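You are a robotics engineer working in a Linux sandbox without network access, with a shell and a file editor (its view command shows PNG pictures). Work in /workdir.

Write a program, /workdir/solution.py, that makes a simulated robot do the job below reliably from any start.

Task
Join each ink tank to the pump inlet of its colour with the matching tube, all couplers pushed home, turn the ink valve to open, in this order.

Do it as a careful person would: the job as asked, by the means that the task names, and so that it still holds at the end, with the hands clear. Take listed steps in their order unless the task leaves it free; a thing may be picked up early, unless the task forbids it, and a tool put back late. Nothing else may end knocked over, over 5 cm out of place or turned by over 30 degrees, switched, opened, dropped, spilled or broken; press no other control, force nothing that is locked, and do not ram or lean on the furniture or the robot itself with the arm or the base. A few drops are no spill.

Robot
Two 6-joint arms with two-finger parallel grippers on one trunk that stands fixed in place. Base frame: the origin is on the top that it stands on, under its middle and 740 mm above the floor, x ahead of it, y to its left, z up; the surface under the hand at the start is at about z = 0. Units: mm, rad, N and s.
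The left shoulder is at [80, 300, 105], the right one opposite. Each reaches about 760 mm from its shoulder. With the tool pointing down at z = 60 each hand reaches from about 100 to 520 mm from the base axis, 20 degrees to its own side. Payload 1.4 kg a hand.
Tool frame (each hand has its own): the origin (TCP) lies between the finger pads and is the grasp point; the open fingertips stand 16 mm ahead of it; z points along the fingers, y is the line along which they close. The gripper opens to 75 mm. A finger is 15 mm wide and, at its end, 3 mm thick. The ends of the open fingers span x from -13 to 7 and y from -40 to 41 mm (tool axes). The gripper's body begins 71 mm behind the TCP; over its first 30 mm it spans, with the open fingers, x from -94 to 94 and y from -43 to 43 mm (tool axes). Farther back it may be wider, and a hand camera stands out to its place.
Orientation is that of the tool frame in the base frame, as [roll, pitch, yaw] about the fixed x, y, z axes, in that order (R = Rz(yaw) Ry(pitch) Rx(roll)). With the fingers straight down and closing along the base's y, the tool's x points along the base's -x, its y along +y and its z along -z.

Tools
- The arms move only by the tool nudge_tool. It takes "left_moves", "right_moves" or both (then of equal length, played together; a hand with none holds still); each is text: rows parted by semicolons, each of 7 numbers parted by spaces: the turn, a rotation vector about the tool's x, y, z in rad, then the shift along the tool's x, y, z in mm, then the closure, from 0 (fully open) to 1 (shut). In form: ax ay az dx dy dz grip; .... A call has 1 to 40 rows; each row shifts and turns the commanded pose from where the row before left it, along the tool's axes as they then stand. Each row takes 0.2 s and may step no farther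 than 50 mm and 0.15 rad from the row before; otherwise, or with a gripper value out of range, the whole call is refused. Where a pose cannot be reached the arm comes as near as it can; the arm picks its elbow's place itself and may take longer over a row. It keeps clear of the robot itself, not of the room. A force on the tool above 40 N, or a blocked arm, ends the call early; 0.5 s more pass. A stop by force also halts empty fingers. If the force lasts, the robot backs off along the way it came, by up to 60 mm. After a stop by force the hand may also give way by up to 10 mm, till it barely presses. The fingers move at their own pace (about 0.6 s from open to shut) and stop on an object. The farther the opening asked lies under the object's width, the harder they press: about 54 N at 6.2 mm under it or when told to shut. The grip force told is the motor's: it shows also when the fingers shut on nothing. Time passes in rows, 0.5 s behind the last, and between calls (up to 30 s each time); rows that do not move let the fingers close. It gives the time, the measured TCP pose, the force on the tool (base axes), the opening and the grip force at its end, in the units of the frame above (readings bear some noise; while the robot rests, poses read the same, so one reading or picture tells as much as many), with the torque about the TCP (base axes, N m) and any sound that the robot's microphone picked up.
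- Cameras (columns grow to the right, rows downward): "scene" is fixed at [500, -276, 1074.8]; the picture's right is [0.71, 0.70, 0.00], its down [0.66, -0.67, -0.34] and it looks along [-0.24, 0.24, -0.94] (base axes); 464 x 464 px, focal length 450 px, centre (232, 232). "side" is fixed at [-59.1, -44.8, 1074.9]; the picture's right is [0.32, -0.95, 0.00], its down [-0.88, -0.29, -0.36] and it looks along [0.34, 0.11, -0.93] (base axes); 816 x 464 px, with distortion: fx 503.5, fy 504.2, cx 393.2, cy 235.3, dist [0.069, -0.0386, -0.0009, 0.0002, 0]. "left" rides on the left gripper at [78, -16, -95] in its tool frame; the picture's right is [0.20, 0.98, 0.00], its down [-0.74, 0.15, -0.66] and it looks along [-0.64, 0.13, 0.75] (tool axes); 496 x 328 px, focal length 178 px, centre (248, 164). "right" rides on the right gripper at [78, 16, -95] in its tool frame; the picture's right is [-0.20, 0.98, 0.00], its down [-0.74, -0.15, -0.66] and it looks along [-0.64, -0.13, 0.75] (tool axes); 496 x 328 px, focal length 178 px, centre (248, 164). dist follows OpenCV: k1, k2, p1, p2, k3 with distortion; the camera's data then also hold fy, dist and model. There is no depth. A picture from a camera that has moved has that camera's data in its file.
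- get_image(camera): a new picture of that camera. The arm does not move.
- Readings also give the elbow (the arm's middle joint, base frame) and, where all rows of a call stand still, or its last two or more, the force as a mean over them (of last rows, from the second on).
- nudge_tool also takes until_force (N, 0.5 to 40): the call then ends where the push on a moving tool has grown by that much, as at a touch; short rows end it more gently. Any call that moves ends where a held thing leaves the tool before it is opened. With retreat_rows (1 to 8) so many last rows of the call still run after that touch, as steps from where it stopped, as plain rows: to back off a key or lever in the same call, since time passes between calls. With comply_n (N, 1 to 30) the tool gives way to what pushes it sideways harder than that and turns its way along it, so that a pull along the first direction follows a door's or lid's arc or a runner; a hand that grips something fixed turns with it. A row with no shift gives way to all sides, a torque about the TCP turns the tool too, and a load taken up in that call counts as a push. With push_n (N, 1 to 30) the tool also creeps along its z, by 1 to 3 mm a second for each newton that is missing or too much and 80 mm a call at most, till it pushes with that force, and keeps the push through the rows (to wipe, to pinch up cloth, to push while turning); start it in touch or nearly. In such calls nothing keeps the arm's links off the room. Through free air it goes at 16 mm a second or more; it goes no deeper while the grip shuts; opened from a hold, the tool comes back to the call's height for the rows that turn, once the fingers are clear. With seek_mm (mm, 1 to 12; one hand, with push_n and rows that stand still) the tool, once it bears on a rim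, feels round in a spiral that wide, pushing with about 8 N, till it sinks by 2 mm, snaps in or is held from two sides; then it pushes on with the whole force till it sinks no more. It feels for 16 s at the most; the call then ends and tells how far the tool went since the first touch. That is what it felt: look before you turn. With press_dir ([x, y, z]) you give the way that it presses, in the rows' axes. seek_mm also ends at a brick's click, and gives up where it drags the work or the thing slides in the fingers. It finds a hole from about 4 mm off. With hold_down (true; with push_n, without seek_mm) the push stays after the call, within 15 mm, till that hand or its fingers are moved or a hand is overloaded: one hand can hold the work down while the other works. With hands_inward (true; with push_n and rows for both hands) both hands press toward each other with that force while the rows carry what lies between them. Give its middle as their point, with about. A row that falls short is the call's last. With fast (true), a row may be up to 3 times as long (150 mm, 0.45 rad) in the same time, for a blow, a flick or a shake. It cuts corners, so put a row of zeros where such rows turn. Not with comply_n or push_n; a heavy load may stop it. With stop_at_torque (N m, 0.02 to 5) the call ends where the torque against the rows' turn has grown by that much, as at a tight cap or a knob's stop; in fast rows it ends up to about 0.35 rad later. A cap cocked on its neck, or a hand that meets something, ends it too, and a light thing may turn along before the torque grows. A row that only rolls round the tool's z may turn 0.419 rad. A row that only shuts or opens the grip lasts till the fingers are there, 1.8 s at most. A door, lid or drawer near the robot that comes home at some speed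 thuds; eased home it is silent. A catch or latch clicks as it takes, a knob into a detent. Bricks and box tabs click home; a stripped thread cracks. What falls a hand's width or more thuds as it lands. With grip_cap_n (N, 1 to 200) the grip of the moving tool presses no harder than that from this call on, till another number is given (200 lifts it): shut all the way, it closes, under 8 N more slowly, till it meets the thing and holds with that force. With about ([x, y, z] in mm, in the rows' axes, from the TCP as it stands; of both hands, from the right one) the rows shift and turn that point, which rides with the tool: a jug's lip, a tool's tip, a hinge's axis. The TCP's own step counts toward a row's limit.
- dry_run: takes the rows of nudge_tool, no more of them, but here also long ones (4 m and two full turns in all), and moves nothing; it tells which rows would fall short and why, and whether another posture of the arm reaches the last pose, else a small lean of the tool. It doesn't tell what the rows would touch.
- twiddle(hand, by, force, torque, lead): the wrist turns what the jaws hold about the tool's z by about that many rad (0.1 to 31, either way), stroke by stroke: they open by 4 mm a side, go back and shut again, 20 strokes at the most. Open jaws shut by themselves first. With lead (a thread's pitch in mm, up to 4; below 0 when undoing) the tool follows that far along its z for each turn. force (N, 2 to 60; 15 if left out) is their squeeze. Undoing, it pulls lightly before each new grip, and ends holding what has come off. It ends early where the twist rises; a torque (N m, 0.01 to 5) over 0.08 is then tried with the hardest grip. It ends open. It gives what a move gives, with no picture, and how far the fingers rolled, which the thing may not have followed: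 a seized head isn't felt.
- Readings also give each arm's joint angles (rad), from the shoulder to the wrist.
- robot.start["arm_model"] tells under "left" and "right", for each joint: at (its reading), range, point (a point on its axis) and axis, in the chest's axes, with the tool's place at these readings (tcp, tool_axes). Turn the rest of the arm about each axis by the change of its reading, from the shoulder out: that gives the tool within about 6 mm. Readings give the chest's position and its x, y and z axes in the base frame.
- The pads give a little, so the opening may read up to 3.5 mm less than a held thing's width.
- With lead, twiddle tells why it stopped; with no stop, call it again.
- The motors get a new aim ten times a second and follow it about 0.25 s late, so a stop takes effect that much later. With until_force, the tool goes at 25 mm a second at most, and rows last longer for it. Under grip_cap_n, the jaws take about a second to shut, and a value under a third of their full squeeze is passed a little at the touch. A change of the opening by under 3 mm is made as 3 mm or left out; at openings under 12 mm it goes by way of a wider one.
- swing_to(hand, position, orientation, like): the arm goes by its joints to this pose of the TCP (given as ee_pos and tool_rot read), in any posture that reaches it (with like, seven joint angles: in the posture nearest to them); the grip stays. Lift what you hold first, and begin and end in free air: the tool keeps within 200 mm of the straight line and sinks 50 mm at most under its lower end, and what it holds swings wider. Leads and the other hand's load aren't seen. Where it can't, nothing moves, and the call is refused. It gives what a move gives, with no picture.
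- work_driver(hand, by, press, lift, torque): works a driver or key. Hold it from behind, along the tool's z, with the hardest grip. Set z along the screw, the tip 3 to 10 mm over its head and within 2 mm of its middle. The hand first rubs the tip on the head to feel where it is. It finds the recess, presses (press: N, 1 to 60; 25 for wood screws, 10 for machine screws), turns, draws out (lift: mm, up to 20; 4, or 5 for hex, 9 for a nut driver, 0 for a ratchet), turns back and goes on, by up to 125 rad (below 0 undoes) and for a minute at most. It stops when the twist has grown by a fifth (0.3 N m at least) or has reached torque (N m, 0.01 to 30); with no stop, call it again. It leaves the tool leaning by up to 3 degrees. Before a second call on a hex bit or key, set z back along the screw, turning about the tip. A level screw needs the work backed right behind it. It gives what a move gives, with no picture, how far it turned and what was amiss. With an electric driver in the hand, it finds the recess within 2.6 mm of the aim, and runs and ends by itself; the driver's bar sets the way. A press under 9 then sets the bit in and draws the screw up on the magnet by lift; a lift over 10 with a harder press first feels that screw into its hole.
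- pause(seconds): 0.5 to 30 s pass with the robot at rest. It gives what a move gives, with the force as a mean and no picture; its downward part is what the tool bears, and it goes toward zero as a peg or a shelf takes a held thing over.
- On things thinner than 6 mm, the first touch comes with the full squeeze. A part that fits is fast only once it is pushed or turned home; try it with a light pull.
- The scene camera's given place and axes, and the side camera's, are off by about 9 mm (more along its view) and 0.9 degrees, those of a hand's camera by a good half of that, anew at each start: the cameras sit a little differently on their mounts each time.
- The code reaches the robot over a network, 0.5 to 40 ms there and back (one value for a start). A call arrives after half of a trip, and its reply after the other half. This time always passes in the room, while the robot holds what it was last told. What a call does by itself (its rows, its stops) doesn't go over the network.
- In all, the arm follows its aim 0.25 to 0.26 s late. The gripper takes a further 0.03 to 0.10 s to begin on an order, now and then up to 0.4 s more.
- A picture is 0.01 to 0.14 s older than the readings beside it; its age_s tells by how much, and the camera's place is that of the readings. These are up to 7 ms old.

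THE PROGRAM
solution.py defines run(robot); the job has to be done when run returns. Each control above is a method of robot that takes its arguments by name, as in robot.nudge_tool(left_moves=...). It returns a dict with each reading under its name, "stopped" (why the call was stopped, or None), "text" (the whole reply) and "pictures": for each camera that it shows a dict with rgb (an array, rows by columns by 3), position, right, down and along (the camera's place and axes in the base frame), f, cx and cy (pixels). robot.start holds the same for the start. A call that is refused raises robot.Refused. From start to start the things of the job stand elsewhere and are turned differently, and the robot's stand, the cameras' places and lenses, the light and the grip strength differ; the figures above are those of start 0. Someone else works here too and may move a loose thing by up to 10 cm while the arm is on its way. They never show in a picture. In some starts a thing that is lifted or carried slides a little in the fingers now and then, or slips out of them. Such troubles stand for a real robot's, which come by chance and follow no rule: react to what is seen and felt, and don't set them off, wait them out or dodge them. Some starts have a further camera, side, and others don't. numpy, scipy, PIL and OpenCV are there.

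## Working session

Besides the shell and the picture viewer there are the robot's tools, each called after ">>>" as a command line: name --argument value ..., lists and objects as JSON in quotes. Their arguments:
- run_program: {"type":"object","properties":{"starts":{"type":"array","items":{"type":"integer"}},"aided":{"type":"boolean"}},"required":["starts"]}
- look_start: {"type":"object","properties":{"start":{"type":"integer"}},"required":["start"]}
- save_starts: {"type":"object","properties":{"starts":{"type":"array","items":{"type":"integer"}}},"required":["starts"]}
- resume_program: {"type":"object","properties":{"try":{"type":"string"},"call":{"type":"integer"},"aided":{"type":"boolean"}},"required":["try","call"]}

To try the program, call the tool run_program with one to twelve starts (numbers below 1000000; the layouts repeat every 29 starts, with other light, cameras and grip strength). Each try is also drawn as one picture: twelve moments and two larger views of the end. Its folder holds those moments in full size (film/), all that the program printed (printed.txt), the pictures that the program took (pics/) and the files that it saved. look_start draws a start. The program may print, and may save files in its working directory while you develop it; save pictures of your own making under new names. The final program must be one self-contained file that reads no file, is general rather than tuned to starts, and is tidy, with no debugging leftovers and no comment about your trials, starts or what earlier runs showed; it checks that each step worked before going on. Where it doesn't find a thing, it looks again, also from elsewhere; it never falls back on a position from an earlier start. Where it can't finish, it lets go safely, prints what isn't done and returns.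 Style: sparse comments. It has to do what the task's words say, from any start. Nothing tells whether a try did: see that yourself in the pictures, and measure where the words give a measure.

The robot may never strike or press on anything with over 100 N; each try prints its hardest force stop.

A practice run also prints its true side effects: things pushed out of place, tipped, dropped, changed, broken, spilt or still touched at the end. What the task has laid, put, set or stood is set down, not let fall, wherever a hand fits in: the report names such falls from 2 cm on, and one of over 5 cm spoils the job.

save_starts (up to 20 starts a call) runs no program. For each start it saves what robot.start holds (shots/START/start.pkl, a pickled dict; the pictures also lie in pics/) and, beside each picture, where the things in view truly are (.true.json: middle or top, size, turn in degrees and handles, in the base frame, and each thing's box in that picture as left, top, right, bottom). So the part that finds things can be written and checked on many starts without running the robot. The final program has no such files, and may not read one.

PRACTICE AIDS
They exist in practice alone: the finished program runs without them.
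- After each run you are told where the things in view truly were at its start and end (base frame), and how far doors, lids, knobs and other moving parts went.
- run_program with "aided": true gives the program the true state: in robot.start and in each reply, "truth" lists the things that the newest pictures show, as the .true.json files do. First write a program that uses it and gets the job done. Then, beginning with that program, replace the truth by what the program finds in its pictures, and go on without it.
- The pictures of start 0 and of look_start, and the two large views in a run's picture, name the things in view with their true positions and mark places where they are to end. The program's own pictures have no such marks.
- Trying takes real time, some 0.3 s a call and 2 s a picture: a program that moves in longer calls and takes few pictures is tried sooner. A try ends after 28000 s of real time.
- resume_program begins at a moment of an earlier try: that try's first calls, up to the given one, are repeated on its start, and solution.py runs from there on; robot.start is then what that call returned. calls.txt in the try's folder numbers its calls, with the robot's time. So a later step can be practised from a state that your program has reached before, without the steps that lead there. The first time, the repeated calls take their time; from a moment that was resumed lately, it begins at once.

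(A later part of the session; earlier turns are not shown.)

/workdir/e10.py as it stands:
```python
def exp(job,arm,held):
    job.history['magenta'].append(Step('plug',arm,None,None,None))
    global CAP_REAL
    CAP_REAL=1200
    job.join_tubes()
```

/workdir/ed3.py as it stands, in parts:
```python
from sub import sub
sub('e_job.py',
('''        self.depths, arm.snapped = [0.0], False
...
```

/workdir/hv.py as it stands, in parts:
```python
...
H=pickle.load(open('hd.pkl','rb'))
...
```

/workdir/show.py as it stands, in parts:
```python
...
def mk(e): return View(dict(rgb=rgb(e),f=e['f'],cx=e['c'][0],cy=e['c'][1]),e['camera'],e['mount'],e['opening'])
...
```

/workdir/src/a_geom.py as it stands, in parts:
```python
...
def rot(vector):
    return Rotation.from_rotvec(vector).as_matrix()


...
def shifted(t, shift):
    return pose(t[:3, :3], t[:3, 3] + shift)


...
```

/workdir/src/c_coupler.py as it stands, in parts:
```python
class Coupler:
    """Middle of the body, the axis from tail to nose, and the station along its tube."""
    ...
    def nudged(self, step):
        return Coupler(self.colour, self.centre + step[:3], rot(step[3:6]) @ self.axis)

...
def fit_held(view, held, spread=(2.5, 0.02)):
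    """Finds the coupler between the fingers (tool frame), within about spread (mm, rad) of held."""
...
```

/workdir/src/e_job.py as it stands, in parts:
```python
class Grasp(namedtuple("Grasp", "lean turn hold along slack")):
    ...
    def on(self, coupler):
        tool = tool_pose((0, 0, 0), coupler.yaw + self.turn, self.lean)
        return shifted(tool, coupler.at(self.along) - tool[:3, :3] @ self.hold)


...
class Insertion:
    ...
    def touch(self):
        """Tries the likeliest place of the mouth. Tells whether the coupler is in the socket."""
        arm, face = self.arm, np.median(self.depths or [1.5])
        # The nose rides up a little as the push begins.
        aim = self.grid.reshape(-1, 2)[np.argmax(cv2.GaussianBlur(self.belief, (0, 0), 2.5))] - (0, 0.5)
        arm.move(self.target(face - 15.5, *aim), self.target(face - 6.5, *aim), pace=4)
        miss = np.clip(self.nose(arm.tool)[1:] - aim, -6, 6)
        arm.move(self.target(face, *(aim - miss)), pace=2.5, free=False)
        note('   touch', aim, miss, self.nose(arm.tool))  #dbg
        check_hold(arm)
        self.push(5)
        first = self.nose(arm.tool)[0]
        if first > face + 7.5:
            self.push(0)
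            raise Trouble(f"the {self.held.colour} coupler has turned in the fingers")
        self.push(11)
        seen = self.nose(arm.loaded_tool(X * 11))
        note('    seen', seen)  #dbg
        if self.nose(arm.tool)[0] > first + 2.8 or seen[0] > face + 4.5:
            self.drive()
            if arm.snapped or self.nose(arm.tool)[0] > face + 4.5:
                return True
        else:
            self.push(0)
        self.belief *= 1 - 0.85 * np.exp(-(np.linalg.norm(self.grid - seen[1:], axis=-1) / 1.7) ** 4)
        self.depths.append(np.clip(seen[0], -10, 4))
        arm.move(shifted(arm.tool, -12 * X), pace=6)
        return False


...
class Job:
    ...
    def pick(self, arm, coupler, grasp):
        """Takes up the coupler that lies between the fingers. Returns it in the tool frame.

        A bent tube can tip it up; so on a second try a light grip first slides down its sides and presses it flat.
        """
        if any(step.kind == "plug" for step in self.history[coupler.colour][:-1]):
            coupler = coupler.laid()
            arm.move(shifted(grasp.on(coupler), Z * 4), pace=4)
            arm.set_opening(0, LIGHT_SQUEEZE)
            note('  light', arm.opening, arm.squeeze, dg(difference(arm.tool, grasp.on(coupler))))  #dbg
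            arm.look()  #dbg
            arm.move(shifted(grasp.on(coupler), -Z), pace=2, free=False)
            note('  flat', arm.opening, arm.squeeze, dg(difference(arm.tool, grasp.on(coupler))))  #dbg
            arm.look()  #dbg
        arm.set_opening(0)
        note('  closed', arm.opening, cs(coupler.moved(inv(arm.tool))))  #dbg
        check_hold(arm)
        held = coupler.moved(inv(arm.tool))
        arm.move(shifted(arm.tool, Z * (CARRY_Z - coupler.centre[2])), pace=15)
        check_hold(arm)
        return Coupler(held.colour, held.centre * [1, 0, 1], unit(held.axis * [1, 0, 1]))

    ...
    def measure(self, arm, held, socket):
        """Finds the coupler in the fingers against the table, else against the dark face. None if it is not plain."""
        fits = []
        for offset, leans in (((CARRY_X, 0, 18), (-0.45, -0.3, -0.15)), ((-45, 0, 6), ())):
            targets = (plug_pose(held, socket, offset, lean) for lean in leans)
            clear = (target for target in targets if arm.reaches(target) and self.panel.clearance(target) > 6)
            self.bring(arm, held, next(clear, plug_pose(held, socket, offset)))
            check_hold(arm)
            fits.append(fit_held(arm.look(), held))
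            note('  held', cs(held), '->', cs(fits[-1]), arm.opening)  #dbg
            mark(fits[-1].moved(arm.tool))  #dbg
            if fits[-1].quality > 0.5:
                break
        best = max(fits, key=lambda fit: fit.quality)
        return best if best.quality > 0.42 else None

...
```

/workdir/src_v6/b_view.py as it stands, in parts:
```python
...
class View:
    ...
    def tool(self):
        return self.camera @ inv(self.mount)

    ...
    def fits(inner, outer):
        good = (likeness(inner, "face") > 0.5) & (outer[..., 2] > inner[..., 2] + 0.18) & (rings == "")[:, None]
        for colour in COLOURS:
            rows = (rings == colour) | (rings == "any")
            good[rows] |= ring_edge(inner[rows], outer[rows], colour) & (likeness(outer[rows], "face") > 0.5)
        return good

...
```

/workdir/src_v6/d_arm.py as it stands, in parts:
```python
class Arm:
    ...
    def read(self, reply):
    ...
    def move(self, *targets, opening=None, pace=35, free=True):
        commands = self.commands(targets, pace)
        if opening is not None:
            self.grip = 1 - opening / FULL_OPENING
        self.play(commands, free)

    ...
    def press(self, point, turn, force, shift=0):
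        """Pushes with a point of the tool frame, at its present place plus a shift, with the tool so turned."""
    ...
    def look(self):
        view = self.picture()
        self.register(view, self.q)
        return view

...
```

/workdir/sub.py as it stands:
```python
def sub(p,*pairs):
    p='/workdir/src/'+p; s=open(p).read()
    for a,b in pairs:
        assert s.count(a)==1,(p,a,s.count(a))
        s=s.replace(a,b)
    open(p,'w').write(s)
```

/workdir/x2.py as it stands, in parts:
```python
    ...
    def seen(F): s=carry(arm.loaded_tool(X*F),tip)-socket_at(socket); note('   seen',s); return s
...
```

View /workdir/v/a.png

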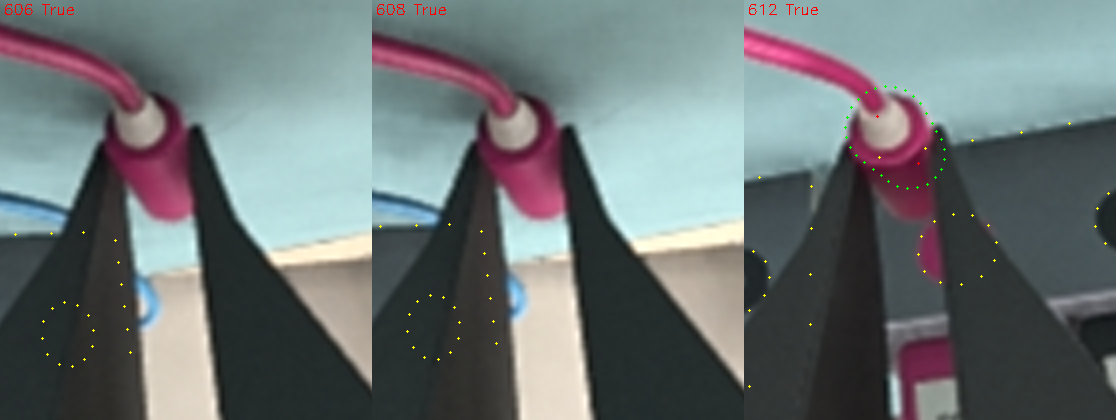

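```bash
cd /workdir && sed -n 1,250p src/c_coupler.py; cat hd.py | head -50; cat h3.py | head -60
```

```text
class Coupler:
    """Middle of the body, the axis from tail to nose, and the station along its tube."""

    def __init__(self, colour, centre, axis, quality=0.0):
        self.colour, self.centre, self.axis, self.quality = colour, np.asarray(centre, float), axis, quality
        self.sightings, self.station = [], 0.0

    @property
    def yaw(self):
        return np.arctan2(self.axis[1], self.axis[0])

    def at(self, along):
        return self.centre + np.multiply.outer(along, self.axis)

    def apart(self, other):
        return np.linalg.norm((self.centre - other.centre)[:2])

    def moved(self, t):
        return Coupler(self.colour, carry(t, self.centre), t[:3, :3] @ self.axis, self.quality)

    def nudged(self, step):
        return Coupler(self.colour, self.centre + step[:3], rot(step[3:6]) @ self.axis)

    def laid(self, along=0.0):
        """The same coupler flat on the table, moved along its axis."""
        return Coupler(self.colour, np.r_[self.at(along)[:2], BODY_R], heading(self.yaw))

    def outline(self, view, ends, count):
        """Offsets from the centre, and normals in the picture, along the silhouette of a round part."""
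        side = unit(np.cross(self.axis, view.camera[:3, 1]))
        angles = np.arange(48) * np.pi / 24
        circle = np.outer(np.cos(angles), side) + np.outer(np.sin(angles), np.cross(side, self.axis))
        rims = np.vstack([along * self.axis + radius * circle for along, radius in ends])
        uv = view.project(self.centre + rims)
        hull = cv2.convexHull(uv.astype(np.float32), clockwise=False, returnPoints=False)[:, 0]
        hull = np.r_[hull, hull[0]]
        runs = np.diff(uv[hull], axis=0)
        marks = np.r_[0, np.cumsum(np.linalg.norm(runs, axis=1))]
        places = (np.arange(count) + 0.5) * marks[-1] / count
        offsets = np.stack([np.interp(places, marks, rims[hull, k]) for k in range(3)], -1)
        return offsets, unit(runs[np.searchsorted(marks, places) - 1][:, ::-1] * [1, -1]), uv[hull]


TABLE_LIMITS = (-340, -6, -620, 620)
BODY = ((-BODY_HALF, BODY_R), (BODY_HALF, BODY_R))
TAIL = ((TAIL_END, TAIL_R - 0.5), (-BODY_HALF, TAIL_R + 0.4))


def probe(view, centres, axes):
    """A function that reads a likeness at places along and beside each of these couplers."""
    sight = unit(centres - view.camera[:3, 3])
    across = unit(np.cross(axes, sight))
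    slant = (axes * sight).sum(-1, keepdims=True)
    bulge = np.minimum(4.5 * abs(slant) / np.sqrt(1 - slant ** 2), 25)[..., None]

    def mean(kind, alongs, sides, beyond=0):
        along, side = (np.ravel(g)[:, None] for g in np.meshgrid(alongs, sides))
        along = along + beyond * np.sign(along) * bulge
        uv = view.project(centres[:, None] + along * axes[:, None] + side * across[:, None])
        return (sample(view.map(kind), uv) * view.clear(uv, 0)).reshape(len(centres), len(sides), -1)

    return mean


def lying_score(view, colour, centres, axes):
    """How well a coupler of this colour, at each of these places, explains the picture."""
    mean = probe(view, centres, axes)
    body = mean(colour, (-11, -5, 0, 6, 12), (-5, 0, 5)).mean((1, 2))
    flanks = mean(colour, (-11, -4, 4, 11), (-10.5, 10.5)).mean((1, 2))
    ends = mean(colour, (-17.5, 17.5), (-6.5, 6.5), 1).mean((1, 2))
    tube = (mean(colour, (-27, -31, -35), (-1.5, 0, 1.5)).max(1) - mean(colour, (29, 33, 37), (0,))[:, 0]).mean(1)
    tail = (mean("white", (-18, -20), (-1.5, 1.5)) - mean("white", (18, 20), (-1.5, 1.5), 0.5)).mean((1, 2))
    return body - 0.7 * flanks - 0.4 * ends + 0.2 * tube + 0.2 * tail


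def best_lying(view, colour, centre, yaws, along, across):
    yaw, ahead, aside = (np.ravel(g) for g in np.meshgrid(yaws, along, across))
    axes = np.c_[np.cos(yaw), np.sin(yaw), 0 * yaw]
    centres = centre + ahead[:, None] * axes + aside[:, None] * np.cross(Z, axes)
    score = lying_score(view, colour, centres, axes)
    best = score.argmax()
    return Coupler(colour, centres[best], axes[best], score[best])


def fit_coupler(view, coupler, priors, reaches=(4, 2.5, 2)):
    """Fits the silhouettes of body and tail. The quality is the share of the body's that is seen."""
    colour = coupler.colour

    def body_edge(inner, outer):
        good = likeness(inner, colour) - likeness(outer, colour) > 0.45
        if colour == "black":
            good |= (likeness(inner, colour) > 0.5) & (outer[..., 2] > inner[..., 2] + 0.3)
        return good

    def tail_edge(inner, outer):
        return (likeness(inner, "neutral") > 0.5) & (likeness(outer, "white") < likeness(inner, "white") - 0.4)

    for reach in reaches:
        offsets, normals, _ = coupler.outline(view, BODY, 64)
        tail_offsets, tail_normals, tail_hull = coupler.outline(view, TAIL, 24)
        uv, tail_uv = view.project(coupler.centre + offsets), view.project(coupler.centre + tail_offsets)
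        hull = tail_hull.astype(np.float32)
        usable = np.array([cv2.pointPolygonTest(hull, tuple(map(float, p)), True) < -1 for p in uv])
        usable &= view.clear(uv)
        found, seen = view.edges(uv, normals, reach, body_edge, 2)
        found &= usable
        tail_found, tail_seen = view.edges(tail_uv, tail_normals, min(reach, 2.5), tail_edge, 1.5)
        tail_found &= (view.camera[:3, 3] - coupler.centre) @ coupler.axis > 0
        tail_found &= view.clear(tail_uv)
        offsets, normals, seen = (np.r_[a[found], b[tail_found]] for a, b in
                                  ((offsets, tail_offsets), (normals, tail_normals), (seen, tail_seen)))
        if len(offsets) < 12:
            return Coupler(colour, coupler.centre, coupler.axis)

        def misses(step):
            return ((view.project(coupler.centre + step[:3] + offsets @ rot(step[3:]).T) - seen) * normals).sum(1)

        def cost(step):
            return np.r_[softened(misses(step), reach / 4) / 0.6, priors(coupler.nudged(step)),
                         100 * step[3:] @ coupler.axis]

        step = least_squares(cost, np.zeros(6), x_scale=[1] * 3 + [0.03] * 3, max_nfev=12).x
        close = abs(misses(step)) < 0.9
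        coupler = coupler.nudged(step)
    coupler.quality = close[:found.sum()].sum() / max(usable.sum(), 40)
    return coupler


def on_table(coupler):
    return [(coupler.centre[2] - BODY_R) / 1.2, coupler.axis[2] / 0.04]


def lying_couplers(view, colour, limits):
    """The couplers of a colour that lie within limits (x0, x1, y0, y1) on the table."""
    x, y = np.arange(limits[0], limits[1], 1.5), np.arange(limits[2], limits[3], 1.5)
    grid = np.stack(np.meshgrid(x, y, BODY_R, indexing="ij"), -1)[:, :, 0]
    uv = view.project(grid)
    eye = view.camera[:3, 3]
    near = (np.linalg.norm(grid - eye, axis=-1) < 380) & ((grid - eye) @ view.camera[:3, 2] > 40)
    blobs = cv2.GaussianBlur(sample(view.map(colour), uv) * view.clear(uv, 0) * near, (0, 0), 3)
    blobs = blobs - 0.5 * cv2.GaussianBlur(blobs, (0, 0), 10)
    peaks = np.argwhere((blobs == cv2.dilate(blobs, np.ones((9, 9)))) & (blobs > 0.42))
    found = []
    for peak in sorted(map(tuple, peaks), key=lambda p: -blobs[p])[:10]:
        rough = best_lying(view, colour, grid[peak], np.arange(24) * np.pi / 12, np.arange(-9, 10, 3), (-2, 0, 2))
        rough = best_lying(view, colour, rough.centre, rough.yaw + np.arange(-3, 4) * 0.06,
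                           np.arange(-2, 3), (-1, 0, 1))
        if rough.quality < 0.6:
            continue
        coupler = fit_coupler(view, rough, on_table, (2.5, 2))
        if coupler.quality > 0.35 and coupler.axis @ rough.axis > 0.92 and coupler.apart(rough) < 10:
            coupler.quality *= rough.quality
            found.append(coupler)
    return distinct(found)


def distinct(couplers):
    kept = []
    for coupler in sorted(couplers, key=lambda c: -c.quality):
        if all(coupler.apart(other) > 14 for other in kept):
            kept.append(coupler)
    return kept


def fused(sightings, start):
    """One coupler from (eye, fit, error) sightings, each of which tells directions but hardly range."""
    eyes, errors = np.array([s[0] for s in sightings]), np.array([s[2] for s in sightings])[:, None]
    sights = unit(np.array([s[1].centre for s in sightings]) - eyes)
    normals = np.cross(sights, [s[1].axis for s in sightings])

    def cost(step):
        trial = start.nudged(step)
        misses = np.c_[np.cross(trial.centre - eyes, sights), 40 * normals @ trial.axis] / errors
        return np.r_[softened(misses.ravel(), 2), softened(np.array(on_table(trial)), 1.2),
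                     100 * step[3:] @ start.axis]

    coupler = start.nudged(least_squares(cost, np.zeros(6), x_scale=[1] * 3 + [0.03] * 3, max_nfev=15).x)
    coupler.sightings, coupler.quality = sightings, sum(s[1].quality for s in sightings)
    return coupler


def nose_first(views, coupler):
    """How much better the views fit the coupler as it is than turned end for end."""
    centres, both = np.tile(coupler.centre, (2, 1)), np.array([coupler.axis, -coupler.axis])
    leads = [-np.diff(lying_score(view, coupler.colour, centres, both))[0] for view in views]
    lead = np.average(leads, weights=[np.linalg.norm(view.camera[:3, 3] - coupler.centre) ** -2 for view in views])
    behind, ahead = (len(trace(views, Coupler(coupler.colour, coupler.centre, axis), 48)) for axis in both)
    return lead + 0.03 * (behind - ahead)


def find_couplers(views, colour):
    """The loose couplers of a colour that the views show, the surest first."""
    fits = [(view.camera[:3, 3], fit) for view in views for fit in lying_couplers(view, colour, TABLE_LIMITS)]
    found = []
    for best in distinct([fit for _, fit in fits]):
        group = [(eye, fit, 0.6 + np.linalg.norm(fit.centre - eye) / 200) for eye, fit in fits
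                 if fit.apart(best) < 14 and abs(fit.axis @ best.axis) > 0.9]
        coupler = fused(group, best)
        if coupler.quality > 0.6:
            coupler.axis = coupler.axis * (1 if nose_first(views, coupler) > 0 else -1)
            found.append(coupler)
    return distinct(found)


def refit(view, coupler):
    """The coupler as a closer view shows it, or None if it is not there."""
    def near(trial):
        return np.r_[(trial.centre - coupler.centre) / 3, (trial.axis - coupler.axis) / 0.05]

    fit = fit_coupler(view, coupler, near, (6, 4, 2.5, 2))
    note('   refit', cs(fit))  #dbg
    if fit.quality < 0.3:
        return None
    earlier = [(eye, seen, max(error, 1.2)) for eye, seen, error in coupler.sightings]
    return fused(earlier + [(view.camera[:3, 3], fit, 0.3)], fit)


def refit_piece(view, piece):
    """A length of tube as a closer view shows it, or None if it is not there."""
    turn, aside = (np.ravel(g) for g in np.meshgrid(np.arange(-0.3, 0.31, 0.1), np.arange(-24, 24.1)))
    centres, axes = piece.centre + np.outer(aside, np.cross(Z, piece.axis)), rot(np.outer(turn, Z)) @ piece.axis
    mean, alongs = probe(view, centres, axes), np.arange(-9, 10, 3)
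    score = mean(piece.colour, alongs, (-1.5, 0, 1.5)).mean((1, 2)) - mean(piece.colour, alongs, (-7, 7)).mean((1, 2))
    good = score - abs(aside) / 150 > (score - abs(aside) / 150).max() - 0.03
    if score.max() < 0.4:
        return None
    return Coupler(piece.colour, centres[good].mean(0), unit(axes[good].mean(0)), score.max())


def seated(colour, socket, depth=HOME_DEPTH):
    return Coupler(colour, socket_at(socket) + X * (depth - NOSE_END), X)


def standing_out(views, colour, socket):
    """How far the socket's coupler stands out from home, or None if none is seen in it."""
    home, outs, scores = seated(colour, socket), np.arange(-3, 10, 0.5), []
    for view in views:
        sight = home.at(-BODY_HALF) - view.camera[:3, 3]
        if np.linalg.norm(sight) > 290 or abs(unit(sight)[0]) > 0.8 or not view.clear(view.project(home.at(-outs - 16))).all():
            continue
        mean = probe(view, home.at(-outs), np.tile(X, (len(outs), 1)))
        body, shoulder = mean(colour, (-12, -9, -6), (-5.5, 0, 5.5)), mean(colour, (-16.5,), (-6.5, 6.5), 1)
        tail, around = mean("white", (-16, -18, -20), (-1.5, 1.5)), mean("white", (-11, -9, -25, -27), (-1.5, 1.5))
        first, second = (body, shoulder) if colour == "white" else (tail, around)
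        scores.append((first.mean((1, 2)) - second.mean((1, 2))) * (body.mean((1, 2)) > 0.6))
    scores = [score for score in scores if score.max() > 0.5]
    if not scores:
        return None
    score = np.mean(scores, 0)
    # A white body merges with its white tail, and so looks longer.
import sys,re
exec(open('/workdir/show.py').read().split("if __name__")[0])
def vec(s): return np.array(list(map(float,s.split())))
out=[]
for d in sorted(glob.glob('runs/02[89]_start*')+glob.glob('runs/03*_start*')):
    name=d[5:]; L={e['n']:e for e in load(name)}; k=0
    lines=open(d+'/out.txt').read().split('\n')
    for i,l in enumerate(lines):
        if 'STEP' in l: k=0; rest='REST' in l
        m=re.search(r'\[(\d+)\]   held (\w+) \[(.*?)\] yaw \S+ pit (\S+) q \S+ -> \w+ \[(.*?)\] yaw \S+ pit (\S+) q (\S+)',l)
        if m and int(m[1]) in L:
            e=L[int(m[1])]; p=np.radians(float(m[4])); seen=None; ok=False
            for j in lines[i+1:i+14]:
                if 'STEP' in j or (' touch ' in j and seen is not None): break
                if ' seen ' in j and seen is None: seen=vec(re.search(r'seen \[(.*?)\]',j)[1])
                ok|='SNAP' in j
            p2=np.radians(float(m[6]))
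            out.append(dict(d=name,e={a:b for a,b in e.items()},col=m[2],prior=(vec(m[3]),np.array([-np.cos(p),0,np.sin(p)])),old=(vec(m[5]),np.array([-np.cos(p2),0,np.sin(p2)])),q=float(m[7]),k=k,rest=rest,seen=seen,ok=ok)); k+=1
pickle.dump(out,open('hd.pkl','wb')); print(len(out))
import sys,time
exec(open('/workdir/hv.py').read().split("if __name__=='__main__':\n    S=")[0])
G=[h for h in H if h['k']==0 and h['ok'] and h['seen'] is not None and h['seen'][0]>4.4 and h['q']>0.45]
for h in H: h['view']=None
def view(h):
    v=mk(h['e']); return v
def errs(fits):
    E=[]
    for h,f in zip(G,fits):
        old=Coupler(h['col'],*h['old']); R=plug_pose(old,0,(0,0,0),0.02)[:3,:3]
        E.append(h['seen']+R@(f.at(25)-old.at(25)))
    return np.array(E)
def report(name,fits):
    E=errs(fits); np.set_printoptions(precision=2)
    print(name,len(E),'mean',E.mean(0),'std',E.std(0),'mad',1.48*np.median(abs(E-np.median(E,0)),0),'max z',np.sort(abs(E[:,2]-E[:,2].mean()))[-4:])
if __name__=='__main__':
    for rest in (0,1):
        G0=G; G=[h for h in G0 if h['rest']==rest]
        report('old',[Coupler(h['col'],*h['old']) for h in G]); report('prior',[Coupler(h['col'],*h['prior']) for h in G])
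        for sp in ((2.5,0.04),(2.5,0.02),(2.5,0.01),(1.5,0.02)):
            report(str(sp),[fit_held(view(h),Coupler(h['col'],*h['prior']),sp) for h in G])
        G=G0
```

```bash
cd /workdir && sed -n 250,300p src/c_coupler.py; cat hv.py; grep -n "held\|light\|flat\|closed\|pre \|refit" runs/031_start4/out.txt | cut -c1-170 | tail -20
```

```text
    # A white body merges with its white tail, and so looks longer.
    return outs[score > score.max() - 0.1].mean() - 3 * (colour == "white")


def lever_bearing(view):
    """Where the valve's lever points from its hub, or None if that is not plain."""
    offsets = lattice(np.arange(-70, 31), np.arange(-70, 31), (0,))[:, :, 0]
    uv = view.project(HUB + offsets)
    clear, red = view.clear(uv), sample(view.tones, uv)[..., 0]
    if clear.mean() < 0.5:
        return None
    low, high = np.percentile(red[clear], (40, 97))
    mask = (clear & (red > (low + high) / 2)).astype(np.uint8)
    labels = cv2.connectedComponents(mask)[1]
    lever = labels == np.bincount(labels.ravel(), mask.ravel()).argmax()
    if high - low < 0.5 or not clear[cv2.dilate(lever.astype(np.uint8), np.ones((5, 5))) > 0].all():
        return None
    points = offsets[lever]
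    along = np.linalg.eigh(np.cov(points.T))[1][:, -1]
    along *= np.sign(along @ points.mean(0))
    for _ in range(3):
        ends = [points[abs(points @ along - radius) < 6] for radius in (22, 40)]
        if min(map(len, ends)) < 50:
            return None
        along = unit(ends[0].mean(0) + ends[1].mean(0))
    if unit(ends[1].mean(0) - ends[0].mean(0)) @ along < 0.985:
        return None
    return bearing_of(along)


def held_contour(eye, centres, axes, opening):
    """Edges of held couplers in the tool frame: points, tangents, and which of them show.

    In order: rear rim (24), foot of the tail (9), far rim (9), sides (6).
    """
    centres, axes = centres[:, None], axes[:, None]
    top = unit(np.cross(np.cross(axes, eye - centres), axes))
    side = np.cross(axes, top)

    def arc(along, radius, angles):
        cos, sin = np.cos(angles)[:, None], np.sin(angles)[:, None]
        return centres + along * axes + radius * (cos * top + sin * side), cos * side - sin * top

    height = ((eye - centres) * top).sum(-1, keepdims=True)
    graze = np.minimum(BODY_R / height, 1)
    flanks = [(centres + np.array([-7, 0, 7])[:, None] * axes + BODY_R * (graze * top + s * np.sqrt(1 - graze ** 2) * side),
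               axes.repeat(3, 1)) for s in (1, -1)]
    parts = [arc(-BODY_HALF, BODY_R, np.arange(24) * np.pi / 12), arc(-BODY_HALF, TAIL_R, np.linspace(-1.5, 1.5, 9)),
             arc(BODY_HALF, BODY_R, np.linspace(-1.1, 1.1, 9))] + flanks
    points, tangents = (np.concatenate([p[k] for p in parts], 1) for k in (0, 1))
    share = (FINGER_FRONT - eye[0]) / (points[..., :1] - eye[0])
import sys
exec(open('/workdir/show.py').read().split("if __name__")[0])
H=pickle.load(open('hd.pkl','rb'))
def tile(h,c=None,z=3,txt=''):
    e=h['e']; v=mk(e); im=cv2.resize(rgb(e)[...,::-1],None,fx=z,fy=z,interpolation=cv2.INTER_CUBIC)
    im=(255*(im/255.)**0.7).astype(np.uint8)
    if c is not None:
        p,t,s=held_contour(v.mount[:3,3],c.centre[None],c.axis[None],v.opening)
        for u in v.project(p[0][s[0]],v.mount): cv2.circle(im,tuple(int(round(x)) for x in (u+.5)*z-.5),1,(0,0,255) if h['col'] in('green','cyan') else (0,255,0),-1)
    x,y=v.project(np.array([-5,0,15.]),v.mount).astype(int)
    im=im[(y-36)*z:(y+36)*z,(x-25)*z:(x+25)*z].copy()
    cv2.putText(im,f"{h['d'][1:3]}.{h['d'][9:]} {e['n']}",(2,12),0,.45,(0,0,255),1); cv2.putText(im,txt,(2,im.shape[0]-5),0,.45,(0,255,255),1)
    return im
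if __name__=='__main__':
    S=[h for h in H if eval(sys.argv[1])][:50]; print(len(S))
    mont([tile(h,Coupler(h['col'],*h['old']),3,f"q{h['q']} k{h['k']} {'ok'*h['ok']}") for h in S],10,'/workdir/v/a.png')
3:[599]    refit magenta [-151.3  216.5   11.6] yaw 52 pit 7.1 q 0.85
4:[599]   pre 45 magenta [-153.3  214.6   12.9] yaw 54 pit 13.0 q 4.19 [-0.4 -2.3 -0.2]
5:[601]    refit magenta [-151.7  215.9   11. ] yaw 54 pit 15.0 q 0.91
6:[601]   pre 20 magenta [-152.8  214.8   11.5] yaw 54 pit 13.0 q 5.10 [ 1.2 -1.4  2.9]
9:[605]   light 14.3 7.7 [ 1.2  0.2  4.8  0.1  0.1 -0.2]
10:[607]   flat 14.3 5.3 [ 1.9  3.2  3.7  1.  -0.6  0.3]
11:[609]   closed 13.4 magenta [ 1.1  0.  16.2] yaw -180 pit 43.4 q 0.00
12:[612]   held magenta [ 1.1  0.  16.2] yaw -180 pit 43.4 q 0.00 -> magenta [-2.1 -0.3 19.8] yaw 180 pit 42.9 q 0.57 13.4
```

```bash
cd /workdir && sed -n 300,345p src/c_coupler.py; sed -n 1,110p src/a_geom.py | grep -v '^$' | head -90
```

```text
    share = (FINGER_FRONT - eye[0]) / (points[..., :1] - eye[0])
    crossing = eye + share * (points - eye)
    shown = (share[..., 0] > 1) | (abs(crossing[..., 1]) < opening / 2 - 0.7) | (crossing[..., 2] > FINGERTIP[2])
    rim = (points - eye) * (((centres - eye) * axes).sum(-1, keepdims=True) - BODY_HALF) / ((points - eye) * axes).sum(-1, keepdims=True)
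    apart = np.linalg.norm(eye + rim - centres + BODY_HALF * axes, axis=-1) > BODY_R + 1.2
    shown[:, :33] = True
    shown[:, 33:] &= apart[:, 33:]
    return points, tangents, shown


def fit_held(view, held, spread=(2.5, 0.02)):
    """Finds the coupler between the fingers (tool frame), within about spread (mm, rad) of held."""
    eye, smooth = view.mount[:3, 3], cv2.GaussianBlur(view.rgb, (0, 0), 0.5)

    def pictured(centres, axes):
        points, tangents, shown = held_contour(eye, centres, axes, view.opening)
        uv = view.project(points, view.mount)
        return uv, unit(view.project(points + 0.1 * tangents, view.mount) - uv)[..., ::-1] * [1, -1], shown

    def strength(centres, axes):
        uv, normals, shown = pictured(centres, axes)
        a, b = sample(smooth, uv + 0.7 * normals), sample(smooth, uv - 0.7 * normals)
        contrast = np.linalg.norm(a - b, axis=-1) / ((a + b).mean(-1) + 30)
        return contrast / (contrast + 0.12), shown

    up = np.cross(Y, held.axis)
    steps = np.stack(np.meshgrid(*(np.arange(-n, n + 0.01, d) for n, d in
                                   ((2.5 * spread[0], 2.0), (2, 0.5), (2.5 * spread[0], 0.5)))), -1).reshape(-1, 3)
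    centres = held.centre * [1, 0, 1] + steps @ np.array([held.axis, Y, up])
    score = strength(centres, np.tile(held.axis, (len(steps), 1)))[0][:, :33].mean(1)
    rear = centres[np.argmax(score - 0.004 * (steps ** 2 / [spread[0] ** 2, 1, spread[0] ** 2]).sum(1))] - BODY_HALF * held.axis
    turns = np.arange(-3 * spread[1], 3 * spread[1], 0.008)
    axes = rot(np.outer(turns, Y)) @ held.axis
    score, shown = (part[:, 33:] for part in strength(rear + BODY_HALF * axes, axes))
    axis = axes[np.argmax((score * shown).sum(1) / (shown.sum(1) + 1) - 0.01 * (turns / spread[1]) ** 2)]
    found = Coupler(held.colour, rear + BODY_HALF * axis, axis)

    for reach in (1.5, 1.0):
        uv, normals, shown = (part[0] for part in pictured(found.centre[None], found.axis[None]))
        good, seen = view.edges(uv, normals, reach, lambda inner, outer: 1, 1.5)
        good &= shown

        def misses(step):
            trial = found.nudged(step)
            return ((pictured(trial.centre[None], trial.axis[None])[0][0] - seen) * normals).sum(1)

"""Joins six ink tanks to the pump inlets with their tubes, then opens the ink valve.
Poses are 4x4 matrices in mm. Work is planned in the panel frame: its origin is on
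the table under the middle of the pump's face, x goes into the face, y left, z up.
"""
import itertools
from collections import namedtuple
from contextlib import suppress
from functools import cache
import cv2
import numpy as np
from scipy.optimize import least_squares, linear_sum_assignment
from scipy.spatial.distance import cdist
from scipy.spatial.transform import Rotation
COLOURS = ("black", "cyan", "magenta", "yellow", "white", "green")
SIDES = {"left": 1, "right": -1}
X, Y, Z = np.eye(3)
SOCKET_Y = np.array([300, 240, 180, 100, 60, 20, -20, -60, -100, -180, -240, -300.0])
INLETS, OUTLETS = (3, 4, 5, 6, 7, 8), (0, 1, 2, 9, 10, 11)
SOCKET_Z, RING_R, FOOT = 44.8, 13.5, 1.2
PUMP_HALF, PUMP_TOP = 128.5, 83.2
RACK_IN, RACK_OUT, RACK_TOP = 146.0, 332.8, 67.2
# A coupler, along its axis from the middle of its body.
BODY_R, BODY_HALF, NOSE_END, TAIL_END, TAIL_R = 7.5, 14.0, 25.0, -22.0, 4.0
HOME_DEPTH, TUBE_LENGTH, TUBE_R = 11.0, 330.0, 3.0
# How far the tube pushes a coupler on when it is let go.
REST_CREEP = 1.5
# The valve's lever, and its bearing from the hub when open.
HUB, LEVER_REACH, LEVER_OPEN = np.array([54.0, 0, 104.5]), 37.0, -np.pi
FURNITURE = [((0, -RACK_OUT, 0), (200, RACK_OUT, PUMP_TOP)), ((-900, -900, -99), (900, 900, -6)),
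             ((4, RACK_IN, 0), (200, RACK_OUT, 185)), ((4, -RACK_OUT, 0), (200, -RACK_IN, 185))]
# The hand, in the tool frame.
FULL_OPENING, GRASP_OPENING, LOOSE_OPENING = 75.0, 26.0, 19.0
FULL_SQUEEZE, LIGHT_SQUEEZE = 200, 4
FINGERTIP = np.array([2.5, 1.65, 16.0])
FINGER_FRONT = 6.0
FINGER = np.array([[3, 0, 17], [3, 3.5, 17], [-4, 0, 16], [6, 7, -4], [4, 26, -42],
                   [2, 29, -68], [2, 0, -68], [-50, 0, -62.0]])
GRIPPER_BODY = np.array(list(itertools.product((-94, 2), (-46, 46), (-66, -101))), float)
# A finger's sections: z, the x of its front edge, its thickness.
FINGER_SECTIONS = np.array([(-58, -94, 27), (-46, -66, 26), (-35, -44, 22), (-24, -33, 17), (-8, -22, 9), (16, -4, 3)]).T
# Balls (x, y, z, radius) round the left hand that have to stay off its own arm.
HAND_BALLS = np.array([(88, -20, -116, 61), (25, -15, -149, 95), (-37, -7, -77, 115), (-1, -39, 0, 56)], float)
MAST_R, FOOT_PLATE = 42.0, np.array([28.0, 92, 10])
# The arms: friction (rad) and stiffness (N mm/rad) of the joints, and how far their model may be off.
DEAD_BAND = np.array([3.0, 6.0, 7.0, 6.5, 4.5, 4.5]) / 1000
STIFFNESS = np.array([80, 80, 80, 10, 10, 10]) * 1000.0
BENDING, LEAST_ELBOW = 0.2, 0.6
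MODEL_SPREAD = np.array([1.2, 1.2, 1.2, 0.007, 0.007, 0.007])
# Joint offsets; the panel's x, y and yaw; shift and turn of the hand.
MODEL_PRIOR = np.array([0.02, 0.02, 0.02, 0.04, 0.04, 0.06, 60, 300, 0.1, 1, 1, 1, 0.008, 0.008, 0.008])
PANEL_GUESS_X = 435.0
TRAVEL_X, TRAVEL_Z, CARRY_X, CARRY_Z, DRAG_Z = -110.0, 105.0, -80.0, 70.0, 17.0
# Places to look from, for the left arm: x, y, z, yaw, lean.
FIRST_LOOKS = ((-145, 330, 140, 0, 0), (-145, 200, 170, -0.35, 0.7), (-145, 180, 140, 0, 0),
               (-145, 140, 110, 0.2, 0.73), (-145, 30, 140, 0, 0), (-145, 60, 170, 0, 0.5))
TABLE_LOOKS = ((-185, 430, 140), (-85, 310, 140), (-195, 210, 140), (-85, 90, 140), (-240, 40, 140))
SURVEY_SHIFTS = ((0, 0), (30, -45), (-25, 45), (-40, -30))
class Trouble(Exception):
    pass
class Stopped(Trouble):
    pass
def rot(vector):
    return Rotation.from_rotvec(vector).as_matrix()
def rotvec(matrix):
    return Rotation.from_matrix(matrix).as_rotvec()
def unit(v):
    return v / (np.linalg.norm(v, axis=-1, keepdims=True) + 1e-12)
def pose(rotation=np.eye(3), position=(0, 0, 0)):
    t = np.eye(4)
    t[:3, :3], t[:3, 3] = rotation, position
    return t
def inv(t):
    return pose(t[:3, :3].T, -t[:3, :3].T @ t[:3, 3])
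def carry(t, points):
    return np.asarray(points, float) @ t[:3, :3].T + t[:3, 3]
def nudged(t, step):
    return pose(rot(step[3:6]) @ t[:3, :3], t[:3, 3] + step[:3])
def shifted(t, shift):
    return pose(t[:3, :3], t[:3, 3] + shift)
```

```bash
cd /workdir && sed -n 345,362p src/c_coupler.py; ./build.sh; python3 hd.py; cat > h4.py <<'EOF'
import sys,time
exec(open('/workdir/hv.py').read().split("if __name__=='__main__':\n    S=")[0])
S=[h for h in H if h['d'] in('030_start4','031_start4') and h['col']=='magenta']+H[::6]
for h in S:
    v=mk(h['e']); c=Coupler(h['col'],*h['prior'])
    r=[]
    for t in (-0.45,-0.3,-0.15,0,0.15,0.3,0.45):
        f=fit_held(v,Coupler(c.colour,c.centre,rot(Y*t)@c.axis))
        r.append(f"{f.quality:.2f}")
    print(h['d'],h['e']['n'],h['col'],h['ok'],' '.join(r))
EOF
python3 h4.py
```

```text
        def cost(step):
            trial = found.nudged(step)
            return np.r_[softened(misses(step)[good], 0.4) / 0.4, trial.centre[1], trial.axis[1] / 0.012,
                         (trial.centre - held.centre) / spread[0], (trial.axis - held.axis) / spread[1], 100 * step[3:] @ found.axis]

        step = least_squares(cost, np.zeros(6), x_scale=[1] * 3 + [0.03] * 3, max_nfev=10).x
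        close = good & (abs(misses(step)) < 0.6)
        found = found.nudged(step)
    found.quality = close.sum() / shown.sum()
    return found


STRIDE = 8.0
BENDS = np.array([(r * np.cos(a), r * np.sin(a)) for r, n in ((0, 1), (0.13, 6), (0.28, 8), (0.45, 8))
                  for a in np.arange(n) * 2 * np.pi / n])


2061 solution.py
276
030_start4 506 magenta True 0.57 0.68 0.77 0.95 0.83 0.52 0.59
030_start4 539 magenta False 0.23 0.26 0.26 0.19 0.30 0.28 0.21
030_start4 541 magenta False 0.28 0.24 0.21 0.25 0.15 0.27 0.19
030_start4 565 magenta False 0.53 0.60 0.70 0.87 0.67 0.54 0.36
030_start4 598 magenta False 0.65 0.90 0.64 0.70 0.62 0.47 0.46
030_start4 614 magenta False 0.33 0.33 0.29 0.30 0.43 0.32 0.25
030_start4 616 magenta False 0.33 0.42 0.37 0.41 0.49 0.45 0.28
030_start4 631 magenta False 0.30 0.20 0.41 0.46 0.46 0.36 0.35
030_start4 633 magenta False 0.26 0.35 0.36 0.35 0.43 0.39 0.28
030_start4 725 magenta False 0.75 0.88 0.54 0.51 0.63 0.31 0.38
030_start4 765 magenta False 0.68 0.82 0.54 0.54 0.60 0.35 0.36
030_start4 780 magenta False 0.38 0.35 0.49 0.32 0.31 0.29 0.26
030_start4 782 magenta False 0.40 0.40 0.46 0.35 0.46 0.44 0.36
030_start4 905 magenta False 0.38 0.27 0.27 0.28 0.26 0.25 0.23
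030_start4 907 magenta False 0.20 0.28 0.24 0.30 0.21 0.33 0.26
030_start4 921 magenta False 0.21 0.24 0.26 0.14 0.18 0.33 0.31
030_start4 923 magenta False 0.28 0.16 0.21 0.22 0.31 0.31 0.28
030_start4 1002 magenta False 0.23 0.21 0.29 0.35 0.35 0.43 0.21
030_start4 1004 magenta False 0.25 0.24 0.24 0.38 0.34 0.40 0.36
030_start4 1084 magenta False 0.80 0.72 0.67 0.57 0.63 0.56 0.39
030_start4 1099 magenta False 0.26 0.26 0.36 0.38 0.37 0.18 0.15
030_start4 1101 magenta False 0.30 0.38 0.33 0.30 0.37 0.30 0.21
030_start4 1118 magenta False 0.23 0.31 0.54 0.38 0.37 0.27 0.30
030_start4 1120 magenta False 0.28 0.23 0.45 0.46 0.40 0.21 0.35
030_start4 1211 magenta False 0.78 0.62 0.62 0.51 0.57 0.37 0.32
030_start4 1226 magenta False 0.31 0.33 0.54 0.43 0.46 0.29 0.39
030_start4 1228 magenta False 0.21 0.31 0.49 0.43 0.43 0.26 0.31
030_start4 1244 magenta False 0.28 0.36 0.50 0.51 0.43 0.34 0.33
030_start4 1335 magenta False 0.75 0.69 0.66 0.57 0.64 0.50 0.38
030_start4 1375 magenta False 0.78 0.69 0.68 0.57 0.62 0.53 0.39
030_start4 1390 magenta False 0.47 0.47 0.33 0.35 0.44 0.26 0.27
030_start4 1392 magenta False 0.45 0.42 0.42 0.35 0.18 0.35 0.34
030_start4 1484 magenta False 0.62 0.38 0.49 0.41 0.48 0.43 0.37
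030_start4 1498 magenta False 0.38 0.41 0.45 0.35 0.32 0.35 0.33
030_start4 1500 magenta False 0.30 0.33 0.58 0.35 0.26 0.34 0.20
030_start4 1514 magenta False 0.28 0.41 0.37 0.38 0.20 0.32 0.30
030_start4 1516 magenta False 0.33 0.36 0.44 0.35 0.37 0.21 0.28
030_start4 1577 magenta False 0.72 0.63 0.63 0.53 0.52 0.55 0.34
030_start4 1719 magenta False 0.82 0.72 0.66 0.65 0.65 0.53 0.37
030_start4 1733 magenta False 0.38 0.33 0.38 0.38 0.40 0.24 0.20
030_start4 1735 magenta False 0.35 0.38 0.37 0.41 0.40 0.29 0.17
030_start4 1751 magenta False 0.30 0.28 0.34 0.32 0.34 0.32 0.23
030_start4 1753 magenta False 0.38 0.26 0.34 0.35 0.35 0.35 0.29
030_start4 1811 magenta False 0.82 0.64 0.59 0.57 0.60 0.58 0.44
030_start4 1826 magenta False 0.28 0.26 0.50 0.49 0.51 0.29 0.31
030_start4 1842 magenta False 0.38 0.26 0.32 0.49 0.51 0.48 0.33
030_start4 1844 magenta False 0.35 0.34 0.44 0.49 0.49 0.48 0.33
030_start4 1935 magenta False 0.80 0.72 0.66 0.57 0.66 0.47 0.39
030_start4 1949 magenta False 0.68 0.59 0.55 0.46 0.48 0.26 0.24
031_start4 612 magenta False 0.68 0.87 0.72 0.59 0.54 0.41 0.47
028_start0 56 yellow True 0.45 0.44 0.72 0.84 0.74 0.72 0.65
028_start0 353 cyan True 0.53 0.51 0.63 0.65 0.58 0.46 0.41
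028_start0 908 black True 0.60 0.46 0.42 0.46 0.61 0.43 0.45
028_start1 525 green True 0.54 0.50 0.57 0.74 0.69 0.64 0.47
028_start1 900 white True 0.39 0.45 0.50 0.68 0.63 0.56 0.61
028_start12 263 yellow False 0.62 0.62 0.68 0.78 0.80 0.62 0.46
028_start12 479 green True 0.53 0.64 0.77 0.89 0.77 0.57 0.55
028_start6 327 green False 0.52 0.62 0.60 0.74 0.62 0.47 0.39
028_start6 1029 black False 0.43 0.49 0.60 0.67 0.68 0.51 0.40
028_start6 1852 magenta True 0.32 0.42 0.60 0.56 0.42 0.56 0.40
029_start1 424 green False 0.41 0.40 0.60 0.76 0.69 0.73 0.53
029_start1 769 black True 0.46 0.47 0.53 0.61 0.64 0.50 0.41
029_start3 293 white True 0.56 0.71 0.72 0.72 0.54 0.45 0.47
029_start3 580 black True 0.68 0.62 0.62 0.63 0.61 0.48 0.40
029_start5 501 white True 0.56 0.71 0.82 0.78 0.76 0.44 0.35
029_start5 815 magenta True 0.44 0.56 0.62 0.77 0.58 0.24 0.26
029_start6 371 cyan True 0.60 0.62 0.75 0.92 0.76 0.62 0.50
029_start6 673 green False 0.60 0.53 0.68 0.82 0.71 0.60 0.43
030_start10 348 black True 0.40 0.50 0.68 0.74 0.67 0.57 0.48
030_start10 534 green False 0.47 0.62 0.79 0.86 0.86 0.77 0.60
030_start10 1176 white False 0.55 0.62 0.68 0.78 0.69 0.52 0.65
030_start11 349 cyan True 0.56 0.62 0.78 0.88 0.79 0.64 0.55
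030_start11 927 black True 0.37 0.47 0.60 0.70 0.55 0.49 0.38
030_start13 200 white False 0.31 0.28 0.55 0.32 0.47 0.21 0.24
030_start13 436 green True 0.47 0.39 0.47 0.64 0.53 0.49 0.50
030_start13 691 cyan False 0.26 0.28 0.24 0.35 0.37 0.26 0.27
030_start13 930 cyan True 0.53 0.57 0.69 0.71 0.69 0.61 0.42
030_start2 542 cyan True 0.55 0.63 0.71 0.88 0.68 0.70 0.58
030_start2 968 white True 0.56 0.61 0.82 0.82 0.82 0.67 0.62
030_start4 216 green False 0.53 0.55 0.68 0.81 0.76 0.59 0.48
030_start4 461 cyan True 0.50 0.61 0.78 0.85 0.71 0.74 0.54
030_start4 614 magenta False 0.33 0.33 0.29 0.30 0.43 0.32 0.25
030_start4 780 magenta False 0.38 0.35 0.49 0.32 0.31 0.29 0.26
030_start4 1002 magenta False 0.23 0.21 0.29 0.35 0.35 0.43 0.21
030_start4 1120 magenta False 0.28 0.23 0.45 0.46 0.40 0.21 0.35
030_start4 1375 magenta False 0.78 0.69 0.68 0.57 0.62 0.53 0.39
030_start4 1514 magenta False 0.28 0.41 0.37 0.38 0.20 0.32 0.30
030_start4 1751 magenta False 0.30 0.28 0.34 0.32 0.34 0.32 0.23
030_start4 1935 magenta False 0.80 0.72 0.66 0.57 0.66 0.47 0.39
030_start7 260 white True 0.60 0.72 0.72 0.89 0.88 0.79 0.62
030_start7 618 black True 0.56 0.63 0.74 0.78 0.65 0.66 0.46
030_start8 232 white True 0.50 0.33 0.34 0.34 0.57 0.33 0.33
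030_start8 608 magenta True 0.53 0.75 0.79 0.87 0.78 0.54 0.44
030_start9 122 yellow True 0.51 0.57 0.85 0.82 0.81 0.76 0.65
030_start9 392 cyan False 0.42 0.53 0.75 0.79 0.79 0.67 0.46
030_start9 636 black True 0.47 0.51 0.69 0.76 0.71 0.65 0.55
```

```bash
cd /workdir && cat > ed4.py <<'EOF'
from sub import sub
sub('e_job.py',
("""            arm.look()  #dbg
            arm.move(shifted(grasp.on(coupler), -Z), pace=2, free=False)
""","""            arm.look()  #dbg
            arm.press(np.array(grasp.hold), arm.tool[:3, :3], -5 * Z, -3 * Z)
"""),
("""            fits.append(fit_held(arm.look(), held))
""","""            fits.append(find_held(arm.look(), held))
"""),
("""        self.belief *= 1 - 0.85 * np.exp(-(np.linalg.norm(self.grid - seen[1:], axis=-1) / 1.7) ** 4)
""","""        for place, doubt in ((seen[1:], 0.85), (aim, 0.3)):
            self.belief *= 1 - doubt * np.exp(-(np.linalg.norm(self.grid - place, axis=-1) / 1.7) ** 4)
"""))
sub('c_coupler.py',
("""    found.quality = close.sum() / shown.sum()
    return found
""","""    found.quality = close.sum() / shown.sum()
    return found


def find_held(view, held):
    \"\"\"The coupler in the fingers; it counts as tipped only if that fits the picture much better.\"\"\"
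    found = fit_held(view, held)
    turns = (-0.45, -0.3, -0.15, 0.15, 0.3) if found.quality < 0.72 else ()
    tipped = [fit_held(view, held.nudged(np.r_[0, 0, 0, Y * turn])) for turn in turns]
    return max([found] + [fit for fit in tipped if fit.quality > max(found.quality + 0.15, 0.75)], key=lambda fit: fit.quality)
"""))
EOF
python3 ed4.py && python3 mkres.py 030_start4 574 e10.py
```

```text
2090 solution.py
```

>>> resume_program --try "030_start4" --call 574

```text
start 4: the program ran to its end; ended at 1384 s after 491 calls; force stops 0; side effects: none; picture: runs/032_start4/film.png
truly, at the start (base frame, mm): magenta ink tube middle [208.0, 184.0, 3.0]; magenta coupler middle [303.0, 231.0, 8.0], turned -82.0 degrees; magenta coupler middle [312.0, 168.0, 8.0], turned -82.0 degrees; cyan ink tube middle [198.0, 74.0, 3.0]; cyan coupler middle [302.0, 92.0, 8.0], turned -98.0 degrees; cyan coupler middle [293.0, 29.0, 8.0], turned -98.0 degrees; white ink tube middle [286.0, -64.0, 3.0]; white coupler middle [383.0, -21.0, 8.0], turned -84.0 degrees; white coupler middle [390.0, -85.0, 8.0], turned -84.0 degrees; black ink tube middle [275.0, -174.0, 4.0]; black coupler middle [375.0, -140.0, 8.0], turned -89.0 degrees; black coupler middle [376.0, -204.0, 7.0], turned -89.0 degrees; yellow ink tube middle [207.0, -211.0, 3.0]; yellow coupler middle [302.0, -165.0, 8.0], turned -82.0 degrees; yellow coupler middle [311.0, -229.0, 8.0], turned -82.0 degrees; green ink tube middle [242.0, -407.0, 3.0]
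truly, at the end (base frame, mm): magenta ink tube middle [331.0, -16.0, 25.0]; magenta coupler middle [422.0, 70.0, 45.0], turned -90.0 degrees; magenta coupler middle [422.0, -90.0, 45.0], turned -90.0 degrees; cyan ink tube middle [346.0, 72.0, 27.0]; cyan coupler middle [422.0, 190.0, 45.0], turned -90.0 degrees; cyan coupler middle [422.0, -50.0, 45.0], turned -91.0 degrees; white ink tube middle [326.0, -230.0, 23.0]; white coupler middle [422.0, -170.0, 45.0], turned -90.0 degrees; white coupler middle [422.0, -290.0, 45.0], turned -90.0 degrees; black ink tube middle [346.0, -2.0, 35.0]; black coupler middle [422.0, 130.0, 45.0], turned -90.0 degrees; black coupler middle [381.0, -173.0, 29.0], turned -159.0 degrees; yellow ink tube middle [363.0, -268.0, 28.0]; yellow coupler middle [422.0, -130.0, 45.0], turned -90.0 degrees; yellow coupler middle [422.0, -410.0, 45.0], turned -91.0 degrees; green ink tube middle [328.0, -278.0, 23.0]
Trying again: the hand would touch a tank.
Trying again: the hand would touch a tank.
Trying again: the right arm was stopped: stopped in row 5 (right hand): the held thing left the tool; the commanded pose is now the measured one.
CRASH
```

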